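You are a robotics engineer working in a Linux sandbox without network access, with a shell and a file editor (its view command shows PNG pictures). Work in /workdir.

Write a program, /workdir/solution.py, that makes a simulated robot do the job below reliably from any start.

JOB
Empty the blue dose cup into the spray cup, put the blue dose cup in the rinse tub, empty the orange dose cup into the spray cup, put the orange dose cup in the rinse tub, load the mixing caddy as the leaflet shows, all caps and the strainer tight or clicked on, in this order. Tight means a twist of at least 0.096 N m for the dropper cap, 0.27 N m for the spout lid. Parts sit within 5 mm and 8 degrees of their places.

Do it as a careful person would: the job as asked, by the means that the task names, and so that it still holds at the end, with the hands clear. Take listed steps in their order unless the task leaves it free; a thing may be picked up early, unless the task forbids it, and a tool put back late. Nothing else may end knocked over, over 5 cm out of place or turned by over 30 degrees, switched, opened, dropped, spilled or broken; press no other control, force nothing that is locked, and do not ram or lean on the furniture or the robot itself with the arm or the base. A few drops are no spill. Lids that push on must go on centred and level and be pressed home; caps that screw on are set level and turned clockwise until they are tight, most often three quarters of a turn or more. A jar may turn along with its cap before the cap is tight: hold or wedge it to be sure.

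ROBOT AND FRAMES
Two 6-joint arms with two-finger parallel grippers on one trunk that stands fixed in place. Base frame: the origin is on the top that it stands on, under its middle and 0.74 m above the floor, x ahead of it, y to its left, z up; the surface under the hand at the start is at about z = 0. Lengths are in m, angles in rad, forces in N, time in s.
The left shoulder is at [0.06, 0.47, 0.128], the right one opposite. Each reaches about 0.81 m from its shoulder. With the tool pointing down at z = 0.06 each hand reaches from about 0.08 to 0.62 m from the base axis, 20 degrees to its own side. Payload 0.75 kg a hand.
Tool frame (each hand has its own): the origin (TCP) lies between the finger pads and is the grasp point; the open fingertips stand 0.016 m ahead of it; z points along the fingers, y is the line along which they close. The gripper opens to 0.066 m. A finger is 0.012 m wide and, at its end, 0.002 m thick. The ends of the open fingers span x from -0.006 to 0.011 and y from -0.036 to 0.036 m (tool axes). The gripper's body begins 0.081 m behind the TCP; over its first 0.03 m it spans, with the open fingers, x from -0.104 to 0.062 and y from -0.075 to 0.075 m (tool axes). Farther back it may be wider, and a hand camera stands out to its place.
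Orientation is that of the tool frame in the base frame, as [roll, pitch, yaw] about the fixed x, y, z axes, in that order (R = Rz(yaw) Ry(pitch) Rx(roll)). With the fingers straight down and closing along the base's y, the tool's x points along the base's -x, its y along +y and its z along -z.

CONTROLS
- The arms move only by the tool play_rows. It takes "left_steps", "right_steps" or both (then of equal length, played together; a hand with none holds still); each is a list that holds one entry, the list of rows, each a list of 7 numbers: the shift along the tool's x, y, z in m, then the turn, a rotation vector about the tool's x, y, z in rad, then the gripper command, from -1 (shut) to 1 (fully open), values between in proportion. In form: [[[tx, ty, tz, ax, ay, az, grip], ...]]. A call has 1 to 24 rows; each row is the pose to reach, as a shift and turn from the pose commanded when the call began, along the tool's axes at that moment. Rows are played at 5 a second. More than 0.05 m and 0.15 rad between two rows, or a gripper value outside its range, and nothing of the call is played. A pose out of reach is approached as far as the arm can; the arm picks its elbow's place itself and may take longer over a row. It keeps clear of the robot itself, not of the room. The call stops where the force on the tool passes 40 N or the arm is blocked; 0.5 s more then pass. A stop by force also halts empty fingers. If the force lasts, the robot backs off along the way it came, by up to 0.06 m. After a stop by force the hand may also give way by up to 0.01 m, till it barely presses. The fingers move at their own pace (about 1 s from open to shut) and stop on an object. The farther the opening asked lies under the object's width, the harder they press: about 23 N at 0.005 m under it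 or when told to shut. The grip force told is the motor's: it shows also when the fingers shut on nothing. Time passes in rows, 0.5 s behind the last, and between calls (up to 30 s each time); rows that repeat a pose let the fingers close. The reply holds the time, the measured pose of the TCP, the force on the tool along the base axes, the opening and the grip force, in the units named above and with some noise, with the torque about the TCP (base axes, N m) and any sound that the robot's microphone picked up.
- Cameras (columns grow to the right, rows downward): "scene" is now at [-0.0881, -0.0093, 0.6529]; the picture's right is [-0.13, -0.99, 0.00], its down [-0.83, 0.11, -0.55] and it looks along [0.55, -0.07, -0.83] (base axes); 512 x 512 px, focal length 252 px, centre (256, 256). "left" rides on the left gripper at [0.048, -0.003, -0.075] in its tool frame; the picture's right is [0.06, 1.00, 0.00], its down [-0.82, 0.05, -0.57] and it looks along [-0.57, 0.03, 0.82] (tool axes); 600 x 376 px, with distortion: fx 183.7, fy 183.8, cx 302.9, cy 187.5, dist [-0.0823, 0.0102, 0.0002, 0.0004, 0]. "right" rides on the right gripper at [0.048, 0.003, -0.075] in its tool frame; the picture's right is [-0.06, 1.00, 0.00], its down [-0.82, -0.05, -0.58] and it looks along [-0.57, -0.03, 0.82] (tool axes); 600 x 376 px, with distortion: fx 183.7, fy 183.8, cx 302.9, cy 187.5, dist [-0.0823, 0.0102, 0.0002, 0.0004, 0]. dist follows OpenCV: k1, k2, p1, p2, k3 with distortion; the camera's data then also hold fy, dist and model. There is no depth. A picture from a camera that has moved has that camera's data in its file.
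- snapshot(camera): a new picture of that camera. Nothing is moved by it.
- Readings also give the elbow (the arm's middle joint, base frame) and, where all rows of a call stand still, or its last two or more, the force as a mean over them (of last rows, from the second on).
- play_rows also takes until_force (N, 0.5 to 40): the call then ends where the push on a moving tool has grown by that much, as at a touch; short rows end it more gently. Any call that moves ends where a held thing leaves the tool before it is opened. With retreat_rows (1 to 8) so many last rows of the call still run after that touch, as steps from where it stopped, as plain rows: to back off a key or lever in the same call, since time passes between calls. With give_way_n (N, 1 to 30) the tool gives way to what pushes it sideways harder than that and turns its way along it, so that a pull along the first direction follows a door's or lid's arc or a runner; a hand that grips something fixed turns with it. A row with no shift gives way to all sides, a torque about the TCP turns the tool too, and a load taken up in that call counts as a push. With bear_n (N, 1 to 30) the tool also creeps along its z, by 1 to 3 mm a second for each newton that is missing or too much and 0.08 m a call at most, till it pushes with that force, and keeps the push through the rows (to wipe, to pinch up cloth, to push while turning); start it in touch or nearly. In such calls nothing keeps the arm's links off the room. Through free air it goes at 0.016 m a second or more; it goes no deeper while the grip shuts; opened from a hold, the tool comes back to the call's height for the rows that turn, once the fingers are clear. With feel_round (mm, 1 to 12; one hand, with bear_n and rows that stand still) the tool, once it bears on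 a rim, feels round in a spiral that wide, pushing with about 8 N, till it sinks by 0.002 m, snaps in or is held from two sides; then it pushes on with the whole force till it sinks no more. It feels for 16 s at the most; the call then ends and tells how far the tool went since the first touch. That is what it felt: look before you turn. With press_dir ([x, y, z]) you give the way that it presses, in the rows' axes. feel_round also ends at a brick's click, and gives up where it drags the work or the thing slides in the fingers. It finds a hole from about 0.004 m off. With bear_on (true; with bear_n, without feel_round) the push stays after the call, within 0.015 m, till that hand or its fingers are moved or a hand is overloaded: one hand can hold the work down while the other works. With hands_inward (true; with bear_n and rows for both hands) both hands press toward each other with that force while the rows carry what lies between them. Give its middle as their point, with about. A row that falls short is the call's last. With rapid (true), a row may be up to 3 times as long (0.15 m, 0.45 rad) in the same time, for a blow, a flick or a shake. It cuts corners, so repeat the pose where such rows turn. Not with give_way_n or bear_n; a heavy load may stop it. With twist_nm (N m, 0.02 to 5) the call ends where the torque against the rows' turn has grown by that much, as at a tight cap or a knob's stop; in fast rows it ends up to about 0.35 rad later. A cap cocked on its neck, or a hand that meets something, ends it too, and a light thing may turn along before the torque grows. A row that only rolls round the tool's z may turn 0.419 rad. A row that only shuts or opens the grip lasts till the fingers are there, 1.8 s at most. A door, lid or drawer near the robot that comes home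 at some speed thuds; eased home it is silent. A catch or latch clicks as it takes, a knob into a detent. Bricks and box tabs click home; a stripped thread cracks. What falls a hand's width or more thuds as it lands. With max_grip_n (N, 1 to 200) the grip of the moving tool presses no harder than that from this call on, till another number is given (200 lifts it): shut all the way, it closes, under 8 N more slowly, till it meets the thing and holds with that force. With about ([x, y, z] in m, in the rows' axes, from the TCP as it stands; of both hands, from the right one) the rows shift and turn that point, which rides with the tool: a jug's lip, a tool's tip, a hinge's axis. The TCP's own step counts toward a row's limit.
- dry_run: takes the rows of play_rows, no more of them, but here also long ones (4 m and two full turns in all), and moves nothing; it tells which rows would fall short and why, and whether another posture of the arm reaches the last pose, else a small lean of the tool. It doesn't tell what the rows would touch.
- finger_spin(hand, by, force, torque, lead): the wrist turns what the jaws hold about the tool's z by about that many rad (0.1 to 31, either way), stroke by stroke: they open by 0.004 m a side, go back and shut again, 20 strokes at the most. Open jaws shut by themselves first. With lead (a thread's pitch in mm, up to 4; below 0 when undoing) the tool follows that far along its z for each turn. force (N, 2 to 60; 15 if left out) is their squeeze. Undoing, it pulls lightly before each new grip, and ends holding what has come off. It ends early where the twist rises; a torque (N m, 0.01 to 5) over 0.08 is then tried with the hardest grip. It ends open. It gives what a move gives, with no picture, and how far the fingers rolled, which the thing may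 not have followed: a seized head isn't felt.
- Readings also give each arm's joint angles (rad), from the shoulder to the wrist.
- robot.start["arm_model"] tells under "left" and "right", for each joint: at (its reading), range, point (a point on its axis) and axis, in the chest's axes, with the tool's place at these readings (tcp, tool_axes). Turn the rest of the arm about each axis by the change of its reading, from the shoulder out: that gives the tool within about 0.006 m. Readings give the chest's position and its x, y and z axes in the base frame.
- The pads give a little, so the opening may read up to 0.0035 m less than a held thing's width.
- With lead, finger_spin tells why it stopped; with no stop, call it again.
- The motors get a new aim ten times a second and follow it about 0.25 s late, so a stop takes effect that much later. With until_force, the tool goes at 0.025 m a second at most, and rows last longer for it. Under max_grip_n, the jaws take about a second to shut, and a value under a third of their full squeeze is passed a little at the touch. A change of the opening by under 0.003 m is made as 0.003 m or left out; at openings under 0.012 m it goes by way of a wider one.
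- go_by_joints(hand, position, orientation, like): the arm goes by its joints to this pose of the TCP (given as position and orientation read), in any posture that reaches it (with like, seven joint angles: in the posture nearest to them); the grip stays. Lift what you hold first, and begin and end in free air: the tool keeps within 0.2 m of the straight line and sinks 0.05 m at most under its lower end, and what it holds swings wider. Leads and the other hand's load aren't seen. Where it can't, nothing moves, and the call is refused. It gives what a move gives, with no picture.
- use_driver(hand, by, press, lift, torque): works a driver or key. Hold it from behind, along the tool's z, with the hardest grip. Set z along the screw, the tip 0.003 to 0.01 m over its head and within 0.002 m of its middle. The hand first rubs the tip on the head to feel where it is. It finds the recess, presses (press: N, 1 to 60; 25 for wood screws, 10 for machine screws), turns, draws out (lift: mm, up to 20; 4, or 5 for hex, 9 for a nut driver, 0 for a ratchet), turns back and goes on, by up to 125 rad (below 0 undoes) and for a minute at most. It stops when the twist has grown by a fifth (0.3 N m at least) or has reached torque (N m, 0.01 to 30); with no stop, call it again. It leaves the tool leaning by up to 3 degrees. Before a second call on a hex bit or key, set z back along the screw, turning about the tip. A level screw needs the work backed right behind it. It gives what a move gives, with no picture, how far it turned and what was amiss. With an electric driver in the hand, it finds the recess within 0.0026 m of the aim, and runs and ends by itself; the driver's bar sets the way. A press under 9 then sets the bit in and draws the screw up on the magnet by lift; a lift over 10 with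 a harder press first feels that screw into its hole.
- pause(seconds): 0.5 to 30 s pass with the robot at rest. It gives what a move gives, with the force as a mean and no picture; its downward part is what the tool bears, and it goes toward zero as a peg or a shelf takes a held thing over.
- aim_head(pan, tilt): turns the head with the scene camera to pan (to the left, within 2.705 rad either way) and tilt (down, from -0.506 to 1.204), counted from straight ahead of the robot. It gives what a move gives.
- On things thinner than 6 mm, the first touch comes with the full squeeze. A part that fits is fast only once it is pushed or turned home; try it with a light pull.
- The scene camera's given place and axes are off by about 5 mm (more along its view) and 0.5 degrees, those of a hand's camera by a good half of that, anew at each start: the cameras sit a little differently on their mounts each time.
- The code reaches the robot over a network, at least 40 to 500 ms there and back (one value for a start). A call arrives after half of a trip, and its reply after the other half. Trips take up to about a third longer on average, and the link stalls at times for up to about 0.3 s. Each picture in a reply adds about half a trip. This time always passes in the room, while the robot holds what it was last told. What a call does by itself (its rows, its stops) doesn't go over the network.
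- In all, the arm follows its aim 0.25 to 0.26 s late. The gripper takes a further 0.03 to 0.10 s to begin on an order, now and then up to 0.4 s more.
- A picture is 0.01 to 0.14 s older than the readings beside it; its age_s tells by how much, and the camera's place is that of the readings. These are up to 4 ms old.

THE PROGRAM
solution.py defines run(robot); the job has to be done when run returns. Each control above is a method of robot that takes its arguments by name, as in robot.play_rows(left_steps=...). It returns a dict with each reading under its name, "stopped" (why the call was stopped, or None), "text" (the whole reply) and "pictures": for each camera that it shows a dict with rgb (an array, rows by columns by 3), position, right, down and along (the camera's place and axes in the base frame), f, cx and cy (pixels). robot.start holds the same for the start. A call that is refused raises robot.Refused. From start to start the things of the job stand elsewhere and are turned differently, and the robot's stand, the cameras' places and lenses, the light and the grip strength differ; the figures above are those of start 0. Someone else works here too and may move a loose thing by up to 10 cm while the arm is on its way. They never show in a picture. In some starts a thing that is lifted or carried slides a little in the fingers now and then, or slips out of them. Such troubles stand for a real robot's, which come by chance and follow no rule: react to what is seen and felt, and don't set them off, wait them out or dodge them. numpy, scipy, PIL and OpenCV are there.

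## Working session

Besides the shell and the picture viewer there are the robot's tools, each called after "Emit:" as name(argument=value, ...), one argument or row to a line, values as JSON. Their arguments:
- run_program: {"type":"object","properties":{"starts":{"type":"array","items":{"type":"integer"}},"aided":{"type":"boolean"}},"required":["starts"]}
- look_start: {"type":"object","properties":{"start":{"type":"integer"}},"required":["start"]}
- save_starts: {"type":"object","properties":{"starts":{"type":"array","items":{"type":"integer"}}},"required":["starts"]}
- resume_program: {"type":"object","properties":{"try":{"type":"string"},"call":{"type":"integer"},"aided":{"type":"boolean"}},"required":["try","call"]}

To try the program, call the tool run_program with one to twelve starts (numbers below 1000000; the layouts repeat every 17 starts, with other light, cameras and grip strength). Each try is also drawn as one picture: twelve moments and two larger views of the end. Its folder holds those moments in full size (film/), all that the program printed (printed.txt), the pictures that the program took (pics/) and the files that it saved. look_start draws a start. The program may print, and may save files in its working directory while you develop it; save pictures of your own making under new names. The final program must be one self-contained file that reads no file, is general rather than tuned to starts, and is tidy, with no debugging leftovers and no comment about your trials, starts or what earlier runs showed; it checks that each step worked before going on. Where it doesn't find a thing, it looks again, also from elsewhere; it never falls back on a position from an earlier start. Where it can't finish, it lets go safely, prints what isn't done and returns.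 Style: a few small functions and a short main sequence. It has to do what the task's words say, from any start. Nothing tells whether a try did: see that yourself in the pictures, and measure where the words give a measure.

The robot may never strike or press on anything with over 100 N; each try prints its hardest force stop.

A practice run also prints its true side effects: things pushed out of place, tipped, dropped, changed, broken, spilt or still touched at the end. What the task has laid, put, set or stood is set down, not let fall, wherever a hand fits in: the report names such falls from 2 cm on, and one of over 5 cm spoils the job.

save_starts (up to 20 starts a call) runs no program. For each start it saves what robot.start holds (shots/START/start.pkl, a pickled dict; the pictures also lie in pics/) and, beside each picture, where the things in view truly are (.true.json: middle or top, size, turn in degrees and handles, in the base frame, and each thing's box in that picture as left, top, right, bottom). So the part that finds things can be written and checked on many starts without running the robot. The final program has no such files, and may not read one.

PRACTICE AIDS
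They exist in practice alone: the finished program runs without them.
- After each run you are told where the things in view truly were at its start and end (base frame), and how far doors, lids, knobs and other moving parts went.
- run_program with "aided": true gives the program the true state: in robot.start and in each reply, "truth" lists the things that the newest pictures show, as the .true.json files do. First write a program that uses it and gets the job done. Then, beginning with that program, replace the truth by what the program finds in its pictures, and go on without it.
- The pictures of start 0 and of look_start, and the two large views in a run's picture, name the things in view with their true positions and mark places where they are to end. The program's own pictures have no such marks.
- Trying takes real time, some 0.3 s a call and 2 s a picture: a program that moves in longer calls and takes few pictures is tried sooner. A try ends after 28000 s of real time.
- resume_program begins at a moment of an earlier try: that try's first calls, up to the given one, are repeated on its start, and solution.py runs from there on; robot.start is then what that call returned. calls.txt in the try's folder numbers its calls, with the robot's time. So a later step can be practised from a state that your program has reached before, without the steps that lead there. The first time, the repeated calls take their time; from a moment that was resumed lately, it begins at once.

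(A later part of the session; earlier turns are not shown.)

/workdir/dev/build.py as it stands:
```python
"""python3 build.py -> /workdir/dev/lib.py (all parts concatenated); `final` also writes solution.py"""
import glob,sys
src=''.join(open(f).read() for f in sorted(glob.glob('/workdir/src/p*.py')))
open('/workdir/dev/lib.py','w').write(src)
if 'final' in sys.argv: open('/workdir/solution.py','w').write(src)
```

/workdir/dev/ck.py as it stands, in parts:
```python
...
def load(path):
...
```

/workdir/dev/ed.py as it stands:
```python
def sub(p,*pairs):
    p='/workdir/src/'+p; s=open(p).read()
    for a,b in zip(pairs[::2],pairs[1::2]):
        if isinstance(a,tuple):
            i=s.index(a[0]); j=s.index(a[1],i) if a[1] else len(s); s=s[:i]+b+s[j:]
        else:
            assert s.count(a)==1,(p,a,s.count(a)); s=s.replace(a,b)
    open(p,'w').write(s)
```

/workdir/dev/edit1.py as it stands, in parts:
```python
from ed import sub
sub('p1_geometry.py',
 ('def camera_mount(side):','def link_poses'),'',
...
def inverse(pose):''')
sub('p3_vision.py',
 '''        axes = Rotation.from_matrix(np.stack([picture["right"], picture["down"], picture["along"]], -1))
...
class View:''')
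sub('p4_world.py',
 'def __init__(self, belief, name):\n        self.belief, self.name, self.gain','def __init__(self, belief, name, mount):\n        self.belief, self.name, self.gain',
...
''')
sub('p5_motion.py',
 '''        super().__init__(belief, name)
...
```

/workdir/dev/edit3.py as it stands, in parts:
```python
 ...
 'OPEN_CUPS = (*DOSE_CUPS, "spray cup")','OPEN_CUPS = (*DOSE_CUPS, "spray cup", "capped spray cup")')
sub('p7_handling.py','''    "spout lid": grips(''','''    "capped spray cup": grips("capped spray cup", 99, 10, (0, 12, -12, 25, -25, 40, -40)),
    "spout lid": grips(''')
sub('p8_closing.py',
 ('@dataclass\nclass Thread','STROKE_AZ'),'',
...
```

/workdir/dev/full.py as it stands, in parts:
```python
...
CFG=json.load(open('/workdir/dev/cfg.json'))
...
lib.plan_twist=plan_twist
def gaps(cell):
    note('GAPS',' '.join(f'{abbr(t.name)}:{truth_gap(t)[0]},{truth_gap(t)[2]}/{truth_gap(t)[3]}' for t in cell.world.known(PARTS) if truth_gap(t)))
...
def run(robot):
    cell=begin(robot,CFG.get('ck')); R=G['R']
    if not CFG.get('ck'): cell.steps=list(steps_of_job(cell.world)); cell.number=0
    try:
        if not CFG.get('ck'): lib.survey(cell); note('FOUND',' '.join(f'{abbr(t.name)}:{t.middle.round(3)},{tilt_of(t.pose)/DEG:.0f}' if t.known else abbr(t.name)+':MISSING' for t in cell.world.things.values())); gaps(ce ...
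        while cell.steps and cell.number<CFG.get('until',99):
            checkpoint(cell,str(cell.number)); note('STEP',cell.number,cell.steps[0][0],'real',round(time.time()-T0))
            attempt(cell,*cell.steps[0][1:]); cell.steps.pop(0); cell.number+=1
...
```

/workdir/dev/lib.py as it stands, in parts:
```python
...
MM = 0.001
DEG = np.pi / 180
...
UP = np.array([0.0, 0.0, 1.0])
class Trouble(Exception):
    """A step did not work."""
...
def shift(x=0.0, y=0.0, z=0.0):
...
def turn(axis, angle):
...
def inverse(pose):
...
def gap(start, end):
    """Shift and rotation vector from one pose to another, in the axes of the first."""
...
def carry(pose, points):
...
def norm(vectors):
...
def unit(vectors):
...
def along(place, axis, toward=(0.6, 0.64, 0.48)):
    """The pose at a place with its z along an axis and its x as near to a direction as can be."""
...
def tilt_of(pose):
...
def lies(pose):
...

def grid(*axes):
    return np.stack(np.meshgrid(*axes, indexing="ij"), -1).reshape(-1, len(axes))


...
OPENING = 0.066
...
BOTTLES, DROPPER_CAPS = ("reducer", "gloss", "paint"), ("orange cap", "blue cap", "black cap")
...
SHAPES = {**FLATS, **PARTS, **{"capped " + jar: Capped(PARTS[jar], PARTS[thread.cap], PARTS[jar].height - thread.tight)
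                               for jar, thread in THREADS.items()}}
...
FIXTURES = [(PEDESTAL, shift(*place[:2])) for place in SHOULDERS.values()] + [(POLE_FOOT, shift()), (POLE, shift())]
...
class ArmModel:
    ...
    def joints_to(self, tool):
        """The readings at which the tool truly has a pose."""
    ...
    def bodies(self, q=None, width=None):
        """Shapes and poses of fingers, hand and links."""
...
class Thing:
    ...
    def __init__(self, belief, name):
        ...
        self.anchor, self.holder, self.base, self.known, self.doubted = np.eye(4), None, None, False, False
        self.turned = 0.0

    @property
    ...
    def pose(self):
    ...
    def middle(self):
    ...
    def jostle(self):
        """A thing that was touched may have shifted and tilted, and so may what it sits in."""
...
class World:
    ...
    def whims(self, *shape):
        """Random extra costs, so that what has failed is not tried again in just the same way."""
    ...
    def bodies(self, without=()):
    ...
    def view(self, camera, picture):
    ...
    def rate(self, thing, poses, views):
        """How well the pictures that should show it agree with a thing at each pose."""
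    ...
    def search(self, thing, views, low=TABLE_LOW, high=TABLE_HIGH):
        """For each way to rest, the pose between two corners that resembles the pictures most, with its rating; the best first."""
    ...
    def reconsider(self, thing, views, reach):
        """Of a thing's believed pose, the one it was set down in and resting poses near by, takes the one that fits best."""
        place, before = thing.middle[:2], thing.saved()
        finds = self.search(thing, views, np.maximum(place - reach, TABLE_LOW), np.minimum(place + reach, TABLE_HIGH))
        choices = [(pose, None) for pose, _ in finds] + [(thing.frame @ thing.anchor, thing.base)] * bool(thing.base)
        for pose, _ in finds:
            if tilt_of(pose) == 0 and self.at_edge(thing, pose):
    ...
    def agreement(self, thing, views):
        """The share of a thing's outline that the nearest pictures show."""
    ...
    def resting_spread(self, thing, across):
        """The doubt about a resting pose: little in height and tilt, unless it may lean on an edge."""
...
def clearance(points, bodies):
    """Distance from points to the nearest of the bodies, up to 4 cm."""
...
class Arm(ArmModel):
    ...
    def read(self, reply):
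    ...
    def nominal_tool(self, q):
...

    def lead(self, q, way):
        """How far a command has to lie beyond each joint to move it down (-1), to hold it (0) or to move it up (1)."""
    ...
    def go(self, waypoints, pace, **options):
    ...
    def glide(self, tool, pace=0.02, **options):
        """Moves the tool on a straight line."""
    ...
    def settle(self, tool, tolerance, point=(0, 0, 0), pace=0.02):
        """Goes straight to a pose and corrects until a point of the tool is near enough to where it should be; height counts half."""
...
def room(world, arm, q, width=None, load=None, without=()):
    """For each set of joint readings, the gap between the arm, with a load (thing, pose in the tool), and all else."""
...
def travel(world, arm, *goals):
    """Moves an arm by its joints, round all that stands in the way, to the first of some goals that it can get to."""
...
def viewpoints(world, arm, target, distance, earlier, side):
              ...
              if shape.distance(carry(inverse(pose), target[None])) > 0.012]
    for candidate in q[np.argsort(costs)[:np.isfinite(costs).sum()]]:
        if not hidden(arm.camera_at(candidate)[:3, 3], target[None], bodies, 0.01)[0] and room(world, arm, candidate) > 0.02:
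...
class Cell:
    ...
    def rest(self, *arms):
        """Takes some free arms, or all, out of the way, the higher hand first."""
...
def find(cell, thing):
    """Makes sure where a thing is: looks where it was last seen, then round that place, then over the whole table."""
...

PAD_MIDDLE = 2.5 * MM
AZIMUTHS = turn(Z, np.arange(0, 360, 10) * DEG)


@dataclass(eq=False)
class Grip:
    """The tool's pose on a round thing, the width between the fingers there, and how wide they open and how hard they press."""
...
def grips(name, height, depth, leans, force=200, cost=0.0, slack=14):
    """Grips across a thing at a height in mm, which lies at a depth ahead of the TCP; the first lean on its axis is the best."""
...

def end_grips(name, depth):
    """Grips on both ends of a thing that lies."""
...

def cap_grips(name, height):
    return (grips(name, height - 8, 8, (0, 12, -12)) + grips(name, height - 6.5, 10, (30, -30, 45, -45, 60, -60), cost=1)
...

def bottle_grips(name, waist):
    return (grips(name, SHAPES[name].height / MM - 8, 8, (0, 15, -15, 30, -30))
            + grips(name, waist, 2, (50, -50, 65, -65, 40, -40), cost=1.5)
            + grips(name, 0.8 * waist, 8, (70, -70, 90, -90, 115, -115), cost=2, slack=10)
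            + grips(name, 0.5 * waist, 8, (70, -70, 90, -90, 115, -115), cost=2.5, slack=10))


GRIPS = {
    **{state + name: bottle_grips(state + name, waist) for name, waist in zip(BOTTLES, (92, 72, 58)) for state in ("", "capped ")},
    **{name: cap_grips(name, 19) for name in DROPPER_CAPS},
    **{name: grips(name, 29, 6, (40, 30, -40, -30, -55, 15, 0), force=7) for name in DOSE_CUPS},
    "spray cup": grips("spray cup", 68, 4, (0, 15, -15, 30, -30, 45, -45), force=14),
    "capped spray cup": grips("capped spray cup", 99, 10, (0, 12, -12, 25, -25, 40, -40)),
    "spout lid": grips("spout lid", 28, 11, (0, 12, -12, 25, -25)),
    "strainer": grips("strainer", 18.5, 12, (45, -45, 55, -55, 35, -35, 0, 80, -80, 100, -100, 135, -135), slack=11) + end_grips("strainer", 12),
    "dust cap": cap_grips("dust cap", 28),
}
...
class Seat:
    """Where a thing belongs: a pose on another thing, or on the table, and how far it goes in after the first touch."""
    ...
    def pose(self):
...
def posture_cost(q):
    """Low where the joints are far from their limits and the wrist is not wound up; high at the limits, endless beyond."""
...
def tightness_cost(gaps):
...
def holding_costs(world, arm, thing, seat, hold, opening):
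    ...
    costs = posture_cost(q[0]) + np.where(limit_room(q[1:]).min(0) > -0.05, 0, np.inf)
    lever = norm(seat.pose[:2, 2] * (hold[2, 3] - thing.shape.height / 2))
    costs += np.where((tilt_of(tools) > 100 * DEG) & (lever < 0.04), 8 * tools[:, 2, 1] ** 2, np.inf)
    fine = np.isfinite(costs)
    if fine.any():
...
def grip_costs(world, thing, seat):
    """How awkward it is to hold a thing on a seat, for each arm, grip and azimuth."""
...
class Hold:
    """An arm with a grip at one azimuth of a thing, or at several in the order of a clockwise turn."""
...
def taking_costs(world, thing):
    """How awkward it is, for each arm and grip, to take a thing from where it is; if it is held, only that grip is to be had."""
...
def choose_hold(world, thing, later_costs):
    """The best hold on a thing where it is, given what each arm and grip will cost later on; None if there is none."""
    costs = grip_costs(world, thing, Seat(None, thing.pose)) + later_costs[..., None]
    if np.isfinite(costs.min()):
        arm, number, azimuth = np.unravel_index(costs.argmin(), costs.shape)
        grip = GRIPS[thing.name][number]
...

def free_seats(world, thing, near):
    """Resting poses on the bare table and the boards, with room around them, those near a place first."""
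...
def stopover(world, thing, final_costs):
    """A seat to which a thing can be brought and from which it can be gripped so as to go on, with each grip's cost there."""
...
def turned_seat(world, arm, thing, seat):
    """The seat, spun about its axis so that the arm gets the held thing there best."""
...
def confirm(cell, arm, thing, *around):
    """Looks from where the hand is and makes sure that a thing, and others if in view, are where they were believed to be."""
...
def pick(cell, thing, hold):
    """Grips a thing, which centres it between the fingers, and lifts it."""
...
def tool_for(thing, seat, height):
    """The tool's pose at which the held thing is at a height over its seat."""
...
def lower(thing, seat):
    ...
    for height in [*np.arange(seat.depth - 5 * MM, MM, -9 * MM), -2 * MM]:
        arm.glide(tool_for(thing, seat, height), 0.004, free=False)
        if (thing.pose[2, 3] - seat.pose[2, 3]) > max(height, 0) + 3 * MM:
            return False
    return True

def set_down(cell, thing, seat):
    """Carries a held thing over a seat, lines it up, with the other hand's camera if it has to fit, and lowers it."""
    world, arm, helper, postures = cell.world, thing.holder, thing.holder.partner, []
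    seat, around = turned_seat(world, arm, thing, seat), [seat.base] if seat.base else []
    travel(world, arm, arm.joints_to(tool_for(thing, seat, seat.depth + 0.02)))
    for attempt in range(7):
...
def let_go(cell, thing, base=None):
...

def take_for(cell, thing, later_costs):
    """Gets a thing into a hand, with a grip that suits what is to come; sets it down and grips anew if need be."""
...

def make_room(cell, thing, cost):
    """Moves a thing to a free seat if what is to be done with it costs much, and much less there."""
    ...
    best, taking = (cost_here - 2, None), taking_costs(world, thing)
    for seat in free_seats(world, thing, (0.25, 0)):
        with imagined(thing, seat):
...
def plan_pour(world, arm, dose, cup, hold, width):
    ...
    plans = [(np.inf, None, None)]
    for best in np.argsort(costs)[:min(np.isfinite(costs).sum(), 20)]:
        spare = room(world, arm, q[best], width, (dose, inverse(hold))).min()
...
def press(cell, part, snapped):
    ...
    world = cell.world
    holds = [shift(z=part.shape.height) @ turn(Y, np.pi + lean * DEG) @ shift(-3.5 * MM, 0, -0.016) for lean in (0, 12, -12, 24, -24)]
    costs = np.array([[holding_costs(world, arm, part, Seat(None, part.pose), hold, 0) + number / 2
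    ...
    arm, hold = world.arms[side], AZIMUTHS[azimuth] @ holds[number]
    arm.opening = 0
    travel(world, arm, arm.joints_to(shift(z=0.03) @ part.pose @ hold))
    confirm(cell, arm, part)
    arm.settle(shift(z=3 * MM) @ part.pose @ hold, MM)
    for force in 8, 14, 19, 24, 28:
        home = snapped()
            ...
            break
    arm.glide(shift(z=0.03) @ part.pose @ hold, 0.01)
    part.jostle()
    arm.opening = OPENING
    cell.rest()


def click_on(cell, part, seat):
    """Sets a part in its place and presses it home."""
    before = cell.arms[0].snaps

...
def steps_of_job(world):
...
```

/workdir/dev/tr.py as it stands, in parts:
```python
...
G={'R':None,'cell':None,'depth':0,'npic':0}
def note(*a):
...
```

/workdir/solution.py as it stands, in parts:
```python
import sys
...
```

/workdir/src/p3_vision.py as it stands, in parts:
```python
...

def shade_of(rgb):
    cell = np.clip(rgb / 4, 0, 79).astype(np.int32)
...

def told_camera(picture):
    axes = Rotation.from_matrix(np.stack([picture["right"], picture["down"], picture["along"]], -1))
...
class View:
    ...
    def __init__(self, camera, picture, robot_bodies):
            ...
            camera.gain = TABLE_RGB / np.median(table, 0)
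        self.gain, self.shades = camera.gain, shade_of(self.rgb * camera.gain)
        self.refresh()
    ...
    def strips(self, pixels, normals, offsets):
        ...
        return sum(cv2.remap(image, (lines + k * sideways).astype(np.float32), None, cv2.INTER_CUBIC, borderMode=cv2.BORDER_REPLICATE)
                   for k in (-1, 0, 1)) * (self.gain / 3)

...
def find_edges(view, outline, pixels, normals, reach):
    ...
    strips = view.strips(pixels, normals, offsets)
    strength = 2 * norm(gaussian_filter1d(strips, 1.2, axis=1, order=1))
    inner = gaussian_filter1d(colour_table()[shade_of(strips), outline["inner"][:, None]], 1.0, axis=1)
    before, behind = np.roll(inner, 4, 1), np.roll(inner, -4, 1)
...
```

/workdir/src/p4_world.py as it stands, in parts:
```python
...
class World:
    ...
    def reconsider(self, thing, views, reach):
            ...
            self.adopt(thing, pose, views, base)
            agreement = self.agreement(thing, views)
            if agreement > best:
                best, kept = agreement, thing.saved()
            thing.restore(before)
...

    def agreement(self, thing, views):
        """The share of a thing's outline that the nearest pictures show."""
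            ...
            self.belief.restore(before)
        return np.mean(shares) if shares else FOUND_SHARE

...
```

```bash
cd /workdir/dev; export OMP_NUM_THREADS=1; python3 - <<'E'
from ed import sub
sub('p3_vision.py',
('def shade_of(rgb):','def told_camera'),
'''def shade_of(rgb, gain):
    """The colour table's row for each pixel; where bright light has clipped the red of a warm colour, it is guessed."""
    red, green, blue = np.moveaxis(rgb.astype(np.float32), -1, 0)
    red = red + np.maximum(green - blue, 0) * ((red > 248) & (red - green > 0.4 * (green - blue)))
    red, green, blue = (np.clip(channel * factor / 4, 0, 79).astype(np.int32) for channel, factor in zip((red, green, blue), gain))
    return (red * 80 + green) * 80 + blue


''',
'shade_of(self.rgb * camera.gain)','shade_of(self.rgb, camera.gain)',
'for k in (-1, 0, 1)) * (self.gain / 3)','for k in (-1, 0, 1)) / 3',
'gaussian_filter1d(strips, 1.2,','gaussian_filter1d(strips * view.gain, 1.2,',
'shade_of(strips)','shade_of(strips, view.gain)')
E
python3 build.py; ls ../runs/037_start8/views ../runs/03[67]_start*/views | head -60; cat > l8.py <<'E'
from ck import *
import glob
for f in sorted(glob.glob('/workdir/runs/037_start8/views/*orange cap.pkl')):
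    c,t,views=pickle.load(open(f,'rb')); w=c.world
    for a,b in (c.arms,c.arms[::-1]): a.partner=b
    true=shift(.506,-.359,0)
    r0=w.rate(t,true[None],views)
    for v in views: v.shades=shade_of(v.rgb,v.gain)
    print(f[-22:],len(views),'rate true',r0,w.rate(t,true[None],views),'rate found',t.middle.round(3),w.rate(t,t.pose[None],views),w.agreement(t,views))
    print([ (p[:3,3].round(3),round(r,2)) for p,r in w.search(t,views)])
    for v in views:
        px,ins=v.project(np.array([[.506,-.359,.019]]))
        if ins[0]: print('   ',v.camera.name,v.rgb[int(px[0,1]+.5),int(px[0,0]+.5)],v.gain.round(2),resemblance(v,t.shape,true[None]).round(2),round(norm(v.eye-true[:3,3]),2))
E
python3 l8.py | head -60
```

```text
../runs/036_start4/views:
108_blue dose cup.pkl
717_orange dose cup.pkl

../runs/036_start9/views:
1034_black cap.pkl
1080_black cap.pkl
957_black cap.pkl
988_black cap.pkl

../runs/037_start11/views:
323_paint.pkl
369_paint.pkl
415_paint.pkl

../runs/037_start13/views:
113_blue dose cup.pkl

../runs/037_start8/views:
1004_orange cap.pkl
138_orange cap.pkl
183_orange cap.pkl
470_orange cap.pkl
513_orange cap.pkl
557_orange cap.pkl
582_orange cap.pkl
625_orange cap.pkl
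666_orange cap.pkl
691_orange cap.pkl
733_orange cap.pkl
776_orange cap.pkl
801_orange cap.pkl
845_orange cap.pkl
893_orange cap.pkl
917_orange cap.pkl
959_orange cap.pkl

../runs/037_start8/views:
1004_orange cap.pkl
138_orange cap.pkl
183_orange cap.pkl
470_orange cap.pkl
513_orange cap.pkl
557_orange cap.pkl
582_orange cap.pkl
625_orange cap.pkl
666_orange cap.pkl
691_orange cap.pkl
733_orange cap.pkl
776_orange cap.pkl
801_orange cap.pkl
845_orange cap.pkl
893_orange cap.pkl
917_orange cap.pkl
959_orange cap.pkl
ws/1004_orange cap.pkl 17 rate true [0.1172] [0.3209] rate found [ 0.188 -0.702  0.015] [0.1244] 0.5102345415778251
[(array([ 0.307, -0.542,  0.015]), np.float64(0.37)), (array([ 0.504, -0.359,  0.   ]), np.float64(0.37))]
    scene [251 171  85] [0.91 0.91 0.93] [0.36] 0.95
    left [255 255 207] [0.79 0.78 0.78] [-0.01] 0.81
    left [255 247 197] [0.75 0.75 0.74] [0.07] 0.89
    left [251 249 239] [0.82 0.83 0.81] [0.26] 0.77
    left [6 6 5] [0.91 0.91 0.9 ] [0.] 0.76
    left [206 208 202] [0.95 0.94 0.93] [0.07] 0.74
    left [243 214 166] [0.9  0.89 0.88] [0.38] 0.84
    right [94 93 86] [0.78 0.79 0.81] [0.] 0.41
    right [255 212 131] [0.75 0.76 0.78] [0.9] 0.38
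    right [238 189 131] [0.81 0.82 0.84] [0.5] 0.43
    right [63 55 47] [0.76 0.77 0.79] [0.48] 0.27
    right [96 96 90] [0.76 0.77 0.79] [0.03] 0.23
ews/138_orange cap.pkl 17 rate true [0.1877] [0.3985] rate found [ 0.324 -0.536  0.014] [0.2381] 0.4372066562366662
[(array([ 0.505, -0.36 ,  0.   ]), np.float64(0.53)), (array([ 0.506, -0.351,  0.015]), np.float64(0.48))]
    scene [250 169  84] [0.92 0.91 0.93] [0.36] 0.95
    left [255 255 222] [0.86 0.86 0.85] [0.28] 0.72
    left [199 202 198] [0.88 0.87 0.86] [0.11] 0.83
    left [202 206 197] [0.79 0.8  0.79] [0.] 0.85
    left [251 253 232] [0.88 0.88 0.86] [-0.01] 0.76
    left [243 236 212] [0.86 0.86 0.86] [-0.01] 0.78
    left [57 61 57] [0.8  0.8  0.79] [0.] 0.89
    right [76 76 71] [0.92 0.91 0.95] [0.07] 0.37
    right [255 187 117] [0.84 0.85 0.88] [0.72] 0.36
    right [255 205 127] [0.81 0.82 0.85] [0.82] 0.37
    right [255 184 108] [0.86 0.88 0.9 ] [0.58] 0.34
    right [254 220 149] [0.79 0.8  0.82] [0.37] 0.5
ews/183_orange cap.pkl 17 rate true [0.1956] [0.4019] rate found [ 0.188 -0.704  0.01 ] [0.2015] 0.5547988596769085
[(array([ 0.507, -0.361,  0.   ]), np.float64(0.49)), (array([ 0.498, -0.366,  0.015]), np.float64(0.45))]
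    scene [252 171  85] [0.92 0.91 0.93] [0.24] 0.95
    left [246 234 203] [0.98 0.97 0.95] [0.12] 0.72
    left [198 203 199] [0.91 0.9  0.89] [0.05] 0.83
    left [226 229 221] [0.72 0.73 0.72] [0.] 0.85
    left [255 244 221] [0.82 0.82 0.81] [-0.04] 0.76
    left [255 255 240] [0.75 0.75 0.75] [0.01] 0.78
    left [41 44 38] [0.81 0.81 0.8 ] [0.] 0.89
    right [85 85 80] [0.87 0.86 0.89] [0.01] 0.37
    right [253 217 135] [0.72 0.73 0.75] [0.6] 0.36
    right [255 206 130] [0.8  0.82 0.84] [0.92] 0.37
    right [255 185 107] [0.88 0.88 0.91] [0.99] 0.43
    right [253 206 130] [0.86 0.86 0.89] [0.18] 0.55
ews/470_orange cap.pkl 5 rate true [0.2368] [0.2368] rate found [ 0.189 -0.696  0.015] [0.4579] 0.5028254712978684
[(array([ 0.363, -0.614,  0.015]), np.float64(0.47)), (array([ 0.355, -0.608,  0.   ]), np.float64(0.45))]
    scene [250 170  85] [0.91 0.91 0.93] [0.41] 0.95
    right [102 103  97] [0.84 0.85 0.88] [0.] 0.43
    right [137 138 131] [0.79 0.8  0.82] [0.34] 0.41
ews/513_orange cap.pkl 17 rate true [0.1666] [0.4941] rate found [ 0.195 -0.683  0.015] [0.0671] 0.3684210526315789
[(array([ 0.505, -0.36 ,  0.   ]), np.float64(0.58)), (array([ 0.502, -0.35 ,  0.015]), np.float64(0.46))]
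    scene [252 171  85] [0.91 0.91 0.93] [0.38] 0.95
    left [255 241 208] [0.89 0.89 0.88] [0.1] 0.72
    left [254 241 205] [0.83 0.82 0.81] [0.06] 0.83
    left [228 217 172] [0.76 0.77 0.76] [0.06] 0.85
    left [67 66 71] [0.93 0.94 0.92] [0.] 0.76
    left [239 244 239] [0.79 0.79 0.78] [0.01] 0.78
    left [251 255 227] [0.8  0.79 0.78] [0.18] 0.87
    right [255 199 136] [0.87 0.88 0.91] [0.49] 0.34
    right [254 217 135] [0.74 0.74 0.77] [0.9] 0.34
    right [254 201 124] [0.8  0.81 0.84] [0.83] 0.37
    right [255 199 115] [0.77 0.79 0.81] [0.78] 0.34Exception ignored on flushing sys.stdout:
BrokenPipeError: [Errno 32] Broken pipe
```

```bash
cd /workdir/dev; export OMP_NUM_THREADS=1; python3 - <<'E'
from ed import sub
sub('p5_motion.py',
'''    def lead(self, q, way):''',
'''    def is_allowed(self, tool):
        """Asks whether the robot would let the hand take a pose near its own body, with a little to spare."""
        if clearance(np.concatenate([carry(pose, shape.skin) for shape, pose in self.bodies(self.joints_to(tool))[:-2]]), FIXTURES).min() > 0.039:
            return True
        nearer = shift(*3 * MM * unit((self.told_shoulder - tool)[:3, 3] * (1, 1, 0))) @ tool
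        row = [*gap(self.nominal_tool(self.command), self.nominal_tool(self.joints_to(nearer))), 1]
        return "no clear posture" not in self.robot.dry_run(**{self.name + "_steps": [[row]]})["text"]

    def lead(self, q, way):''')
sub('p7_handling.py',
('def end_grips','def cap_grips'),
'''def end_grips(name, depth, slack=12):
    """Grips on both ends of a thing that lies."""
    length = SHAPES[name].height
    return [Grip(shift(z=length / 2) @ turn(X, side * np.pi / 2) @ shift(-PAD_MIDDLE, 0, -depth * MM), length, length + slack * MM, 200, 2)
            for side in (1, -1)]


''',
('def bottle_grips','GRIPS = {'),
'''def bottle_grips(name, waist):
    return (grips(name, SHAPES[name].height / MM - 8, 8, (0, 15, -15, 30, -30))
            + grips(name, waist, 2, (50, -50, 65, -65, 40, -40), cost=1.5)
            + grips(name, 0.71 * waist, 8, (70, -70, 90, -90, 115, -115, 50, -50), cost=2, slack=10)
            + grips(name, 0.5 * waist, 8, (70, -70, 90, -90, 115, -115), cost=2, slack=10))


''',
'''    "strainer": grips("strainer", 18.5, 12, (45, -45, 55, -55, 35, -35, 0, 80, -80, 100, -100, 135, -135), slack=11) + end_grips("strainer", 12),
''','''    "strainer": (grips("strainer", 18.5, 12, (45, -45, 55, -55, 35, -35, 0, 80, -80, 100, -100, 135, -135), slack=11)
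                 + end_grips("strainer", 13, slack=9)),
''',
'''    lever = norm(seat.pose[:2, 2] * (hold[2, 3] - thing.shape.height / 2))
    costs += np.where((tilt_of(tools) > 100 * DEG) & (lever < 0.04), 8 * tools[:, 2, 1] ** 2, np.inf)
''','''    lever = norm(seat.pose[:2, 2] * (hold[2, 3] - 0.44 * thing.shape.height)) * (thing.name.endswith(BOTTLES) and lies(seat.pose))
    costs += np.where((tilt_of(tools) > 100 * DEG) & (lever < 0.022), 8 * tools[:, 2, 1] ** 2 + 120 * lever, np.inf)
''',
('    if np.isfinite(costs.min()):\n        arm, number, azimuth','def free_seats'),
'''    for arm, number, azimuth in zip(*np.unravel_index(cheapest(costs.ravel())[:40], costs.shape)):
        grip = GRIPS[thing.name][number]
        if world.arms[arm].is_allowed(thing.pose @ AZIMUTHS[azimuth] @ grip.pose):
            return Hold(world.arms[arm], grip, AZIMUTHS[azimuth] @ grip.pose)
    return None


''',
'for best in np.argsort(costs)[:min(np.isfinite(costs).sum(), 20)]:','for best in cheapest(costs)[:20]:',
'''        arm.glide(tool_for(thing, seat, height), 0.004, free=False)
        if (thing.pose[2, 3] - seat.pose[2, 3]) > max(height, 0) + 3 * MM:
            return False
''','''        for further in 0, 1.5 * MM, 3 * MM:
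            arm.glide(tool_for(thing, seat, height - further), 0.004, free=False)
            if (thing.pose - seat.pose)[Z, 3] < max(height, 0) + 3 * MM:
                break
        else:
            return False
''',
'''    seat, around = turned_seat(world, arm, thing, seat), [seat.base] if seat.base else []
''','''    thing.goal = seat = turned_seat(world, arm, thing, seat)
    around = [seat.base] if seat.base else []
''',
('def take_for','def make_room'),
'''def hover(cell, arm, thing, hold):
    """Brings the shut fingertips to just above a place on a thing."""
    arm.opening = 0
    travel(cell.world, arm, arm.joints_to(shift(z=0.03) @ thing.pose @ hold))
    confirm(cell, arm, thing)
    arm.settle(shift(z=3 * MM) @ thing.pose @ hold, MM)


def lift_off(cell, arm):
    arm.glide(shift(z=0.03) @ arm.tool, 0.01)
    arm.opening = OPENING
    cell.rest()


def rolling_tools(thing, side):
    """Paths on which the edge of the fingertips rolls a lying thing to one side, for some postures of the hand."""
    shape, angles = thing.shape, np.linspace(-25, 25, 6) * DEG
    belly = carry(thing.pose, UP[None] * shape.z[shape.r > 0.95 * shape.radius].mean())[0]
    edges = along(belly, UP, side) @ shift(shape.radius * (angles - angles[0] + np.sin(angles)), 0, shape.radius * np.cos(angles))
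    return [edges @ turn(Y, np.pi + lean) @ shift(6.5 * MM) @ turn(Z, roll) @ FINGERTIPS
            for lean, roll in grid(np.array([15, 25, 35]) * DEG, [0, np.pi])]


def roll_away(cell, thing):
    """Rolls a thing that lies where no hand can take it a little toward the side with more room."""
    world, side = cell.world, unit(np.cross(thing.pose[:3, 2], UP))
    skin, walls = carry(thing.pose, thing.shape.skin), [body for body in world.bodies([thing]) if body[0].height > 0.01]
    side = max((side, -side), key=lambda way: clearance(skin + 0.015 * way, walls).mean() + way @ (MIDDLE_OF_REACH - thing.middle) / 100)
    plans = list(product(world.arms, rolling_tools(thing, side) if lies(thing.pose) else []))
    costs = np.array([(posture_cost(arm.joints_to(tools)) + tightness_cost(room(world, arm, arm.joints_to(tools), 0, without=[thing]))).max()
                      for arm, tools in plans])
    for arm, tools in (plans[number] for number in cheapest(costs + world.whims(len(costs)))):
        if arm.is_allowed(tools[0]):
            holds = inverse(thing.pose) @ tools
            hover(cell, arm, thing, holds[0])
            arm.go(arm.joints_to(shift(z=-1.5 * MM) @ thing.pose @ holds), 0.003, push=-3 * UP)
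            thing.put(shift(*0.9 * thing.shape.radius * side) @ thing.pose, world.resting_spread(thing, 5 * MM))
            lift_off(cell, arm)
            return find(cell, thing)
    raise Trouble(f"neither hand can get at the {thing.name}")


def first_hold(world, thing, later_costs):
    """The best hold for what is to come, or else one that gets a thing to a stopover; None if there is neither."""
    with suppress(Trouble):
        return choose_hold(world, thing, later_costs) or choose_hold(world, thing, stopover(world, thing, later_costs)[1])
    return None


def take_for(cell, thing, later_costs):
    """Gets a thing into a hand, with a grip that suits what is to come; sets it down and grips anew if need be."""
    world = cell.world
    for _ in range(7):
        costs = later_costs()
        if not thing.holder:
            hold = first_hold(world, thing, costs)
            if not hold:
                roll_away(cell, thing)
                continue
            pick(cell, thing, hold)
        if np.isfinite(taking_costs(world, thing) + costs).any():
            return
        set_down(cell, thing, stopover(world, thing, costs)[0])
        let_go(cell, thing)
    raise Trouble(f"no grip on the {thing.name} suits")


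def put(cell, thing, seat):
    """Brings a thing to a seat, unless it is there already."""
    if not seat.holds(thing):
        take_for(cell, thing, lambda: grip_costs(cell.world, thing, seat).min(-1))
        set_down(cell, thing, seat)
        let_go(cell, thing, seat.base)
    if not seat.holds(thing):
        raise Trouble(f"the {thing.name} does not sit right")


''',
'''PAD_MIDDLE = 2.5 * MM
''','''PAD_MIDDLE = 2.5 * MM
FINGERTIPS = shift(-3.5 * MM, 0, -0.016)
MIDDLE_OF_REACH = np.array([0.26, 0, 0])
''',
'free_seats(world, thing, (0.25, 0))','free_seats(world, thing, MIDDLE_OF_REACH[:2])')
sub('p8_closing.py',
' @ shift(-3.5 * MM, 0, -0.016) for lean',' @ FINGERTIPS for lean',
('    arm.opening = 0\n    travel(world, arm, arm.joints_to(shift(z=0.03)','    for force in'),'    hover(cell, arm, part, hold)\n',
('    arm.glide(shift(z=0.03) @ part.pose @ hold, 0.01)','\n\ndef click_on'),'    part.jostle()\n    lift_off(cell, arm)\n')
sub('p1_geometry.py','''def grid(*axes):''','''def cheapest(costs):
    """The numbers of the finite costs, the lowest first."""
    return np.argsort(costs)[:np.isfinite(costs).sum()]


def grid(*axes):''')
sub('p5_motion.py','q[np.argsort(costs)[:np.isfinite(costs).sum()]]','q[cheapest(costs)]')
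sub('p4_world.py',
'''        self.turned = 0.0
''','''        self.goal, self.turned = None, 0.0
''',
'''        """Of a thing's believed pose, the one it was set down in and resting poses near by, takes the one that fits best."""''',
'''        """Of a thing's believed pose, the seat that it was last brought to and resting poses near by, takes the one that fits best."""''',
'''[(pose, None) for pose, _ in finds] + [(thing.frame @ thing.anchor, thing.base)] * bool(thing.base)
''','''([(thing.goal.pose, thing.goal.base)] if thing.goal else []) + [(pose, None) for pose, _ in finds]
''')
E
python3 build.py; grep -n "def along" -A5 lib.py | head; grep -n "class Lathe" -A32 ../src/p2_shapes.py; grep -n "class Capped" -A16 ../src/p2_shapes.py
```

```text
91:def along(place, axis, toward=(0.6, 0.64, 0.48)):
92-    """The pose at a place with its z along an axis and its x as near to a direction as can be."""
93-    axis = np.broadcast_to(unit(np.asarray(axis, float)), np.shape(place))
94-    side = unit(np.cross(axis, toward))
95-    return pose_of(place, np.stack([np.cross(side, axis), side, axis], -1))
96-
23:class Lathe:
24-    """A round shape with its foot at z = 0.
25-
26-    The profile runs up the outside as (radius, height, rounding, colour from here on), in mm.
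27-    """
28-
29-    CELL, BORDER = 0.25 * MM, 0.05
30-
31-    def __init__(self, *profile):
32-        corners = np.array([row[:2] for row in profile], float) * MM
33-        rings = [(*corners[0], profile[0][3], False)]
34-        for i, (_, _, rounding, colour) in enumerate(profile[1:-1], 1):
35-            before, after = unit(corners[i] - corners[i - 1]), unit(corners[i + 1] - corners[i])
36-            marked = colour != rings[-1][2] or (before @ after < 0.7 and rounding < 2)
37-            if rounding:
38-                start, end = corners[i] - rounding * MM * before, corners[i] + rounding * MM * after
39-                middle = 0.2 * (start + end) + 0.6 * corners[i]
40-                rings += [(*start, rings[-1][2], False), (*middle, colour, marked), (*end, colour, False)]
41-            else:
42-                rings.append((*corners[i], colour, marked))
43-        rings.append((*corners[-1], OTHER, False))
44-        self.r, self.z, self.colours, self.marked = map(np.array, zip(*rings))
45-        self.radius, self.height = self.r.max(), self.z.max()
46-        self.middle, self.reach = UP * self.height / 2, np.hypot(self.radius, self.height / 2)
47-        storeys = np.linspace(0, self.height, int(self.height / 0.012) + 2)[1:-1]
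48-        r, z = np.r_[self.r, np.interp(storeys, self.z, self.r)], np.r_[self.z, storeys]
49-        self.skin = (r[:, None, None] * circle(12) + z[:, None, None] * UP).reshape(-1, 3)
50-        tilts = np.arange(70, 110) * DEG
51-        heights = (np.outer(np.sin(tilts), self.r) - np.outer(np.cos(tilts), self.z - self.height / 2)).max(-1)
52-        self.lying_tilt, self.lying_height = tilts[heights.argmin()], heights.min()
53-        self.field, self.opaque = self.distance_map(), self
54-
55-    def distance_map(self):
113:class Capped(Lathe):
114-    """A jar with a cap that reaches down to a height."""
115-
116-    def __init__(self, jar, cap, foot):
117-        rings = [ring for ring in zip(jar.r, jar.z, jar.colours) if ring[1] < foot] + [(jar.r[-2], foot, cap.colours[0])]
118-        rings += list(zip(cap.r, foot + cap.z, cap.colours))[1:]
119-        super().__init__(*((r / MM, z / MM, 0, colour) for r, z, colour in rings))
120-        self.jar, self.cap, self.foot = jar, cap, foot
121-
122-    def outline(self, eye):
123-        jar, cap = self.jar.outline(eye), self.cap.outline(eye - UP * self.foot)
124-        cap["point"] += UP * self.foot
125-        return np.concatenate([jar[jar["point"][:, Z] < self.foot], cap])
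126-
127-
128-class Block:
129-    """A shape between two level rectangles, each given as (z, x from, x to, y from, y to) in mm."""
```

```bash
cd /workdir/dev; export OMP_NUM_THREADS=1; python3 - <<'E'
from ed import sub
sub('p4_world.py',
'''            agreement = self.agreement(thing, views)
            if agreement > best:
''','''            agreement = self.agreement(thing, views, unseen=0)
            if agreement > max(best, 0.6 if base else 0):
''',
'def agreement(self, thing, views):','def agreement(self, thing, views, unseen=FOUND_SHARE):',
'if shares else FOUND_SHARE','if shares else unseen')
s=open('full.py').read()
s=s.replace('''def gaps(cell):''','''_lr=lib.look_round
def look_round(cell,*a):
    G['views']=_lr(cell,*a); return G['views']
lib.look_round=look_round
_in=lib.inspect
def inspect(cell,thing):
    r=_in(cell,thing); v=G['views']
    if v: note('INSPECTED',thing.name,bool(r),'agree %.2f rate %.2f'%(cell.world.agreement(thing,v),cell.world.rate(thing,thing.pose[None],v)[0]),'base' if thing.base else '',(truth_gap(thing) or [''])[0])
    return r
lib.inspect=inspect
for n in ('roll_away',): wrap(lib,n)
START=int(os.getcwd().split('start')[-1]) if 'start' in os.getcwd() else 0
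def gaps(cell):''')
s=s.replace('''    if not CFG.get('ck'): cell.steps=list(steps_of_job(cell.world)); cell.number=0
''','''    if not CFG.get('ck'): cell.steps=list(steps_of_job(cell.world)); cell.number=0
    only=CFG.get('steps',{}); only=only.get(str(START%17),only.get('*'))
''').replace('''            checkpoint(cell,str(cell.number));''','''            if only is not None and cell.number not in only: cell.steps.pop(0); cell.number+=1; continue
            checkpoint(cell,str(cell.number));''')
open('full.py','w').write(s)
E
python3 build.py; cat > m4.py <<'E'
from ck import *
class Stub:
    def __init__(s): s.n=0
    def dry_run(s,**k): s.n+=1; return {'text':'no clear posture' if s.deny else ''}
for ckp,name in (('037_start1/6','paint'),('037_start6/6','paint'),('037_start0/16','strainer'),('037_start6/4','reducer'),('037_start12/4','reducer'),('037_start13/4','reducer')):
    c=load(ckp); w=c.world; t=w[name]; R=Stub(); R.deny=False
    for a in w.arms: a.robot=R
    seat=c.steps[0][3]; t0=time.time()
    h=first_hold(w,t,grip_costs(w,t,seat).min(-1))
    print(ckp,name,h and (h.arm.name,round(h.grip.width*1000),round(h.grip.pose[2,3]*1000),round(np.arctan2(-h.grip.pose[0,2],-h.grip.pose[2,2])/DEG)),R.n,round(time.time()-t0,1),np.isfinite(grip_costs(w,t,Seat(None,t.pose))).sum())
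    side=unit(np.cross(t.pose[:3,2],UP)); skin,walls=carry(t.pose,t.shape.skin),[b for b in w.bodies([t]) if b[0].height>.01]
    side=max((side,-side),key=lambda way: clearance(skin+.015*way,walls).mean()+way@(MIDDLE_OF_REACH-t.middle)/100); print('  side',side.round(2),t.middle.round(3))
    for arm in w.arms:
        print('  ',arm.name,[(float(posture_cost(arm.joints_to(T)).max().round(1)),float((1000*room(w,arm,arm.joints_to(T),0,without=[t]).min()).round())) for T in rolling_tools(t,side)])
E
python3 m4.py
```

```text
037_start1/6 paint ('right', 36, 39, 90) 1 11.2 7
  side [ 0.98  0.18 -0.  ] [ 0.182 -0.426  0.018]
   left [(inf, -2.0), (inf, -3.0), (inf, 2.0), (inf, 1.0), (inf, 3.0), (inf, 6.0)]
   right [(0.2, 6.0), (1.4, 3.0), (0.0, 24.0), (7.4, 14.0), (0.0, 31.0), (7.5, 30.0)]
037_start6/6 paint ('right', 36, 46, -70) 1 0.9 25
  side [-0.02  1.    0.  ] [ 0.134 -0.347  0.019]
   left [(inf, 9.0), (inf, 8.0), (inf, 16.0), (inf, 14.0), (inf, 23.0), (inf, 21.0)]
   right [(0.1, 30.0), (1.0, 5.0), (0.0, 35.0), (1.2, 23.0), (0.0, 35.0), (1.3, 35.0)]
037_start0/16 strainer ('right', 22, 11, -180) 0 6.6 4
  side [-1.    0.06 -0.  ] [ 0.235 -0.037  0.008]
   left [(0.2, 3.0), (0.1, 2.0), (0.2, 4.0), (0.2, 4.0), (0.2, 5.0), (0.3, 5.0)]
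   right [(0.2, 3.0), (0.2, 2.0), (0.2, 4.0), (0.2, 4.0), (0.2, 5.0), (0.3, 5.0)]
037_start6/4 reducer ('right', 51, 60, 115) 0 12.4 21
  side [-0.05  1.   -0.  ] [ 0.571 -0.334  0.025]
   left [(inf, -16.0), (inf, -16.0), (inf, -14.0), (inf, -16.0), (inf, -7.0), (inf, -9.0)]
   right [(0.2, -17.0), (0.3, -10.0), (0.4, -33.0), (0.5, -27.0), (0.6, -48.0), (0.8, -42.0)]
037_start12/4 reducer ('right', 51, 66, 70) 0 0.6 31
  side [ 0.23  0.97 -0.  ] [ 0.561 -0.354  0.026]
   left [(inf, -15.0), (inf, -16.0), (inf, -4.0), (inf, -7.0), (inf, -8.0), (inf, -8.0)]
   right [(0.3, -15.0), (0.4, -10.0), (0.7, -28.0), (0.8, -22.0), (inf, -42.0), (7.3, -37.0)]
037_start13/4 reducer ('right', 51, 66, 70) 0 0.7 87
  side [-1. -0.  0.] [ 0.445 -0.503  0.026]
   left [(inf, -16.0), (inf, -16.0), (inf, -16.0), (inf, -16.0), (inf, -16.0), (inf, -15.0)]
   right [(inf, 35.0), (0.0, 35.0), (inf, 35.0), (0.5, 35.0), (inf, 35.0), (inf, 35.0)]
```

```bash
cd /workdir/dev; echo '{"keep_views":0,"steps":{"1":[4,5,6],"6":[4,5,6],"*":[]}}' > cfg.json; printf "import sys\nsys.path.insert(0,'/workdir/dev')\nfrom full import run\n" > ../solution.py
```

```text
(no output)
```

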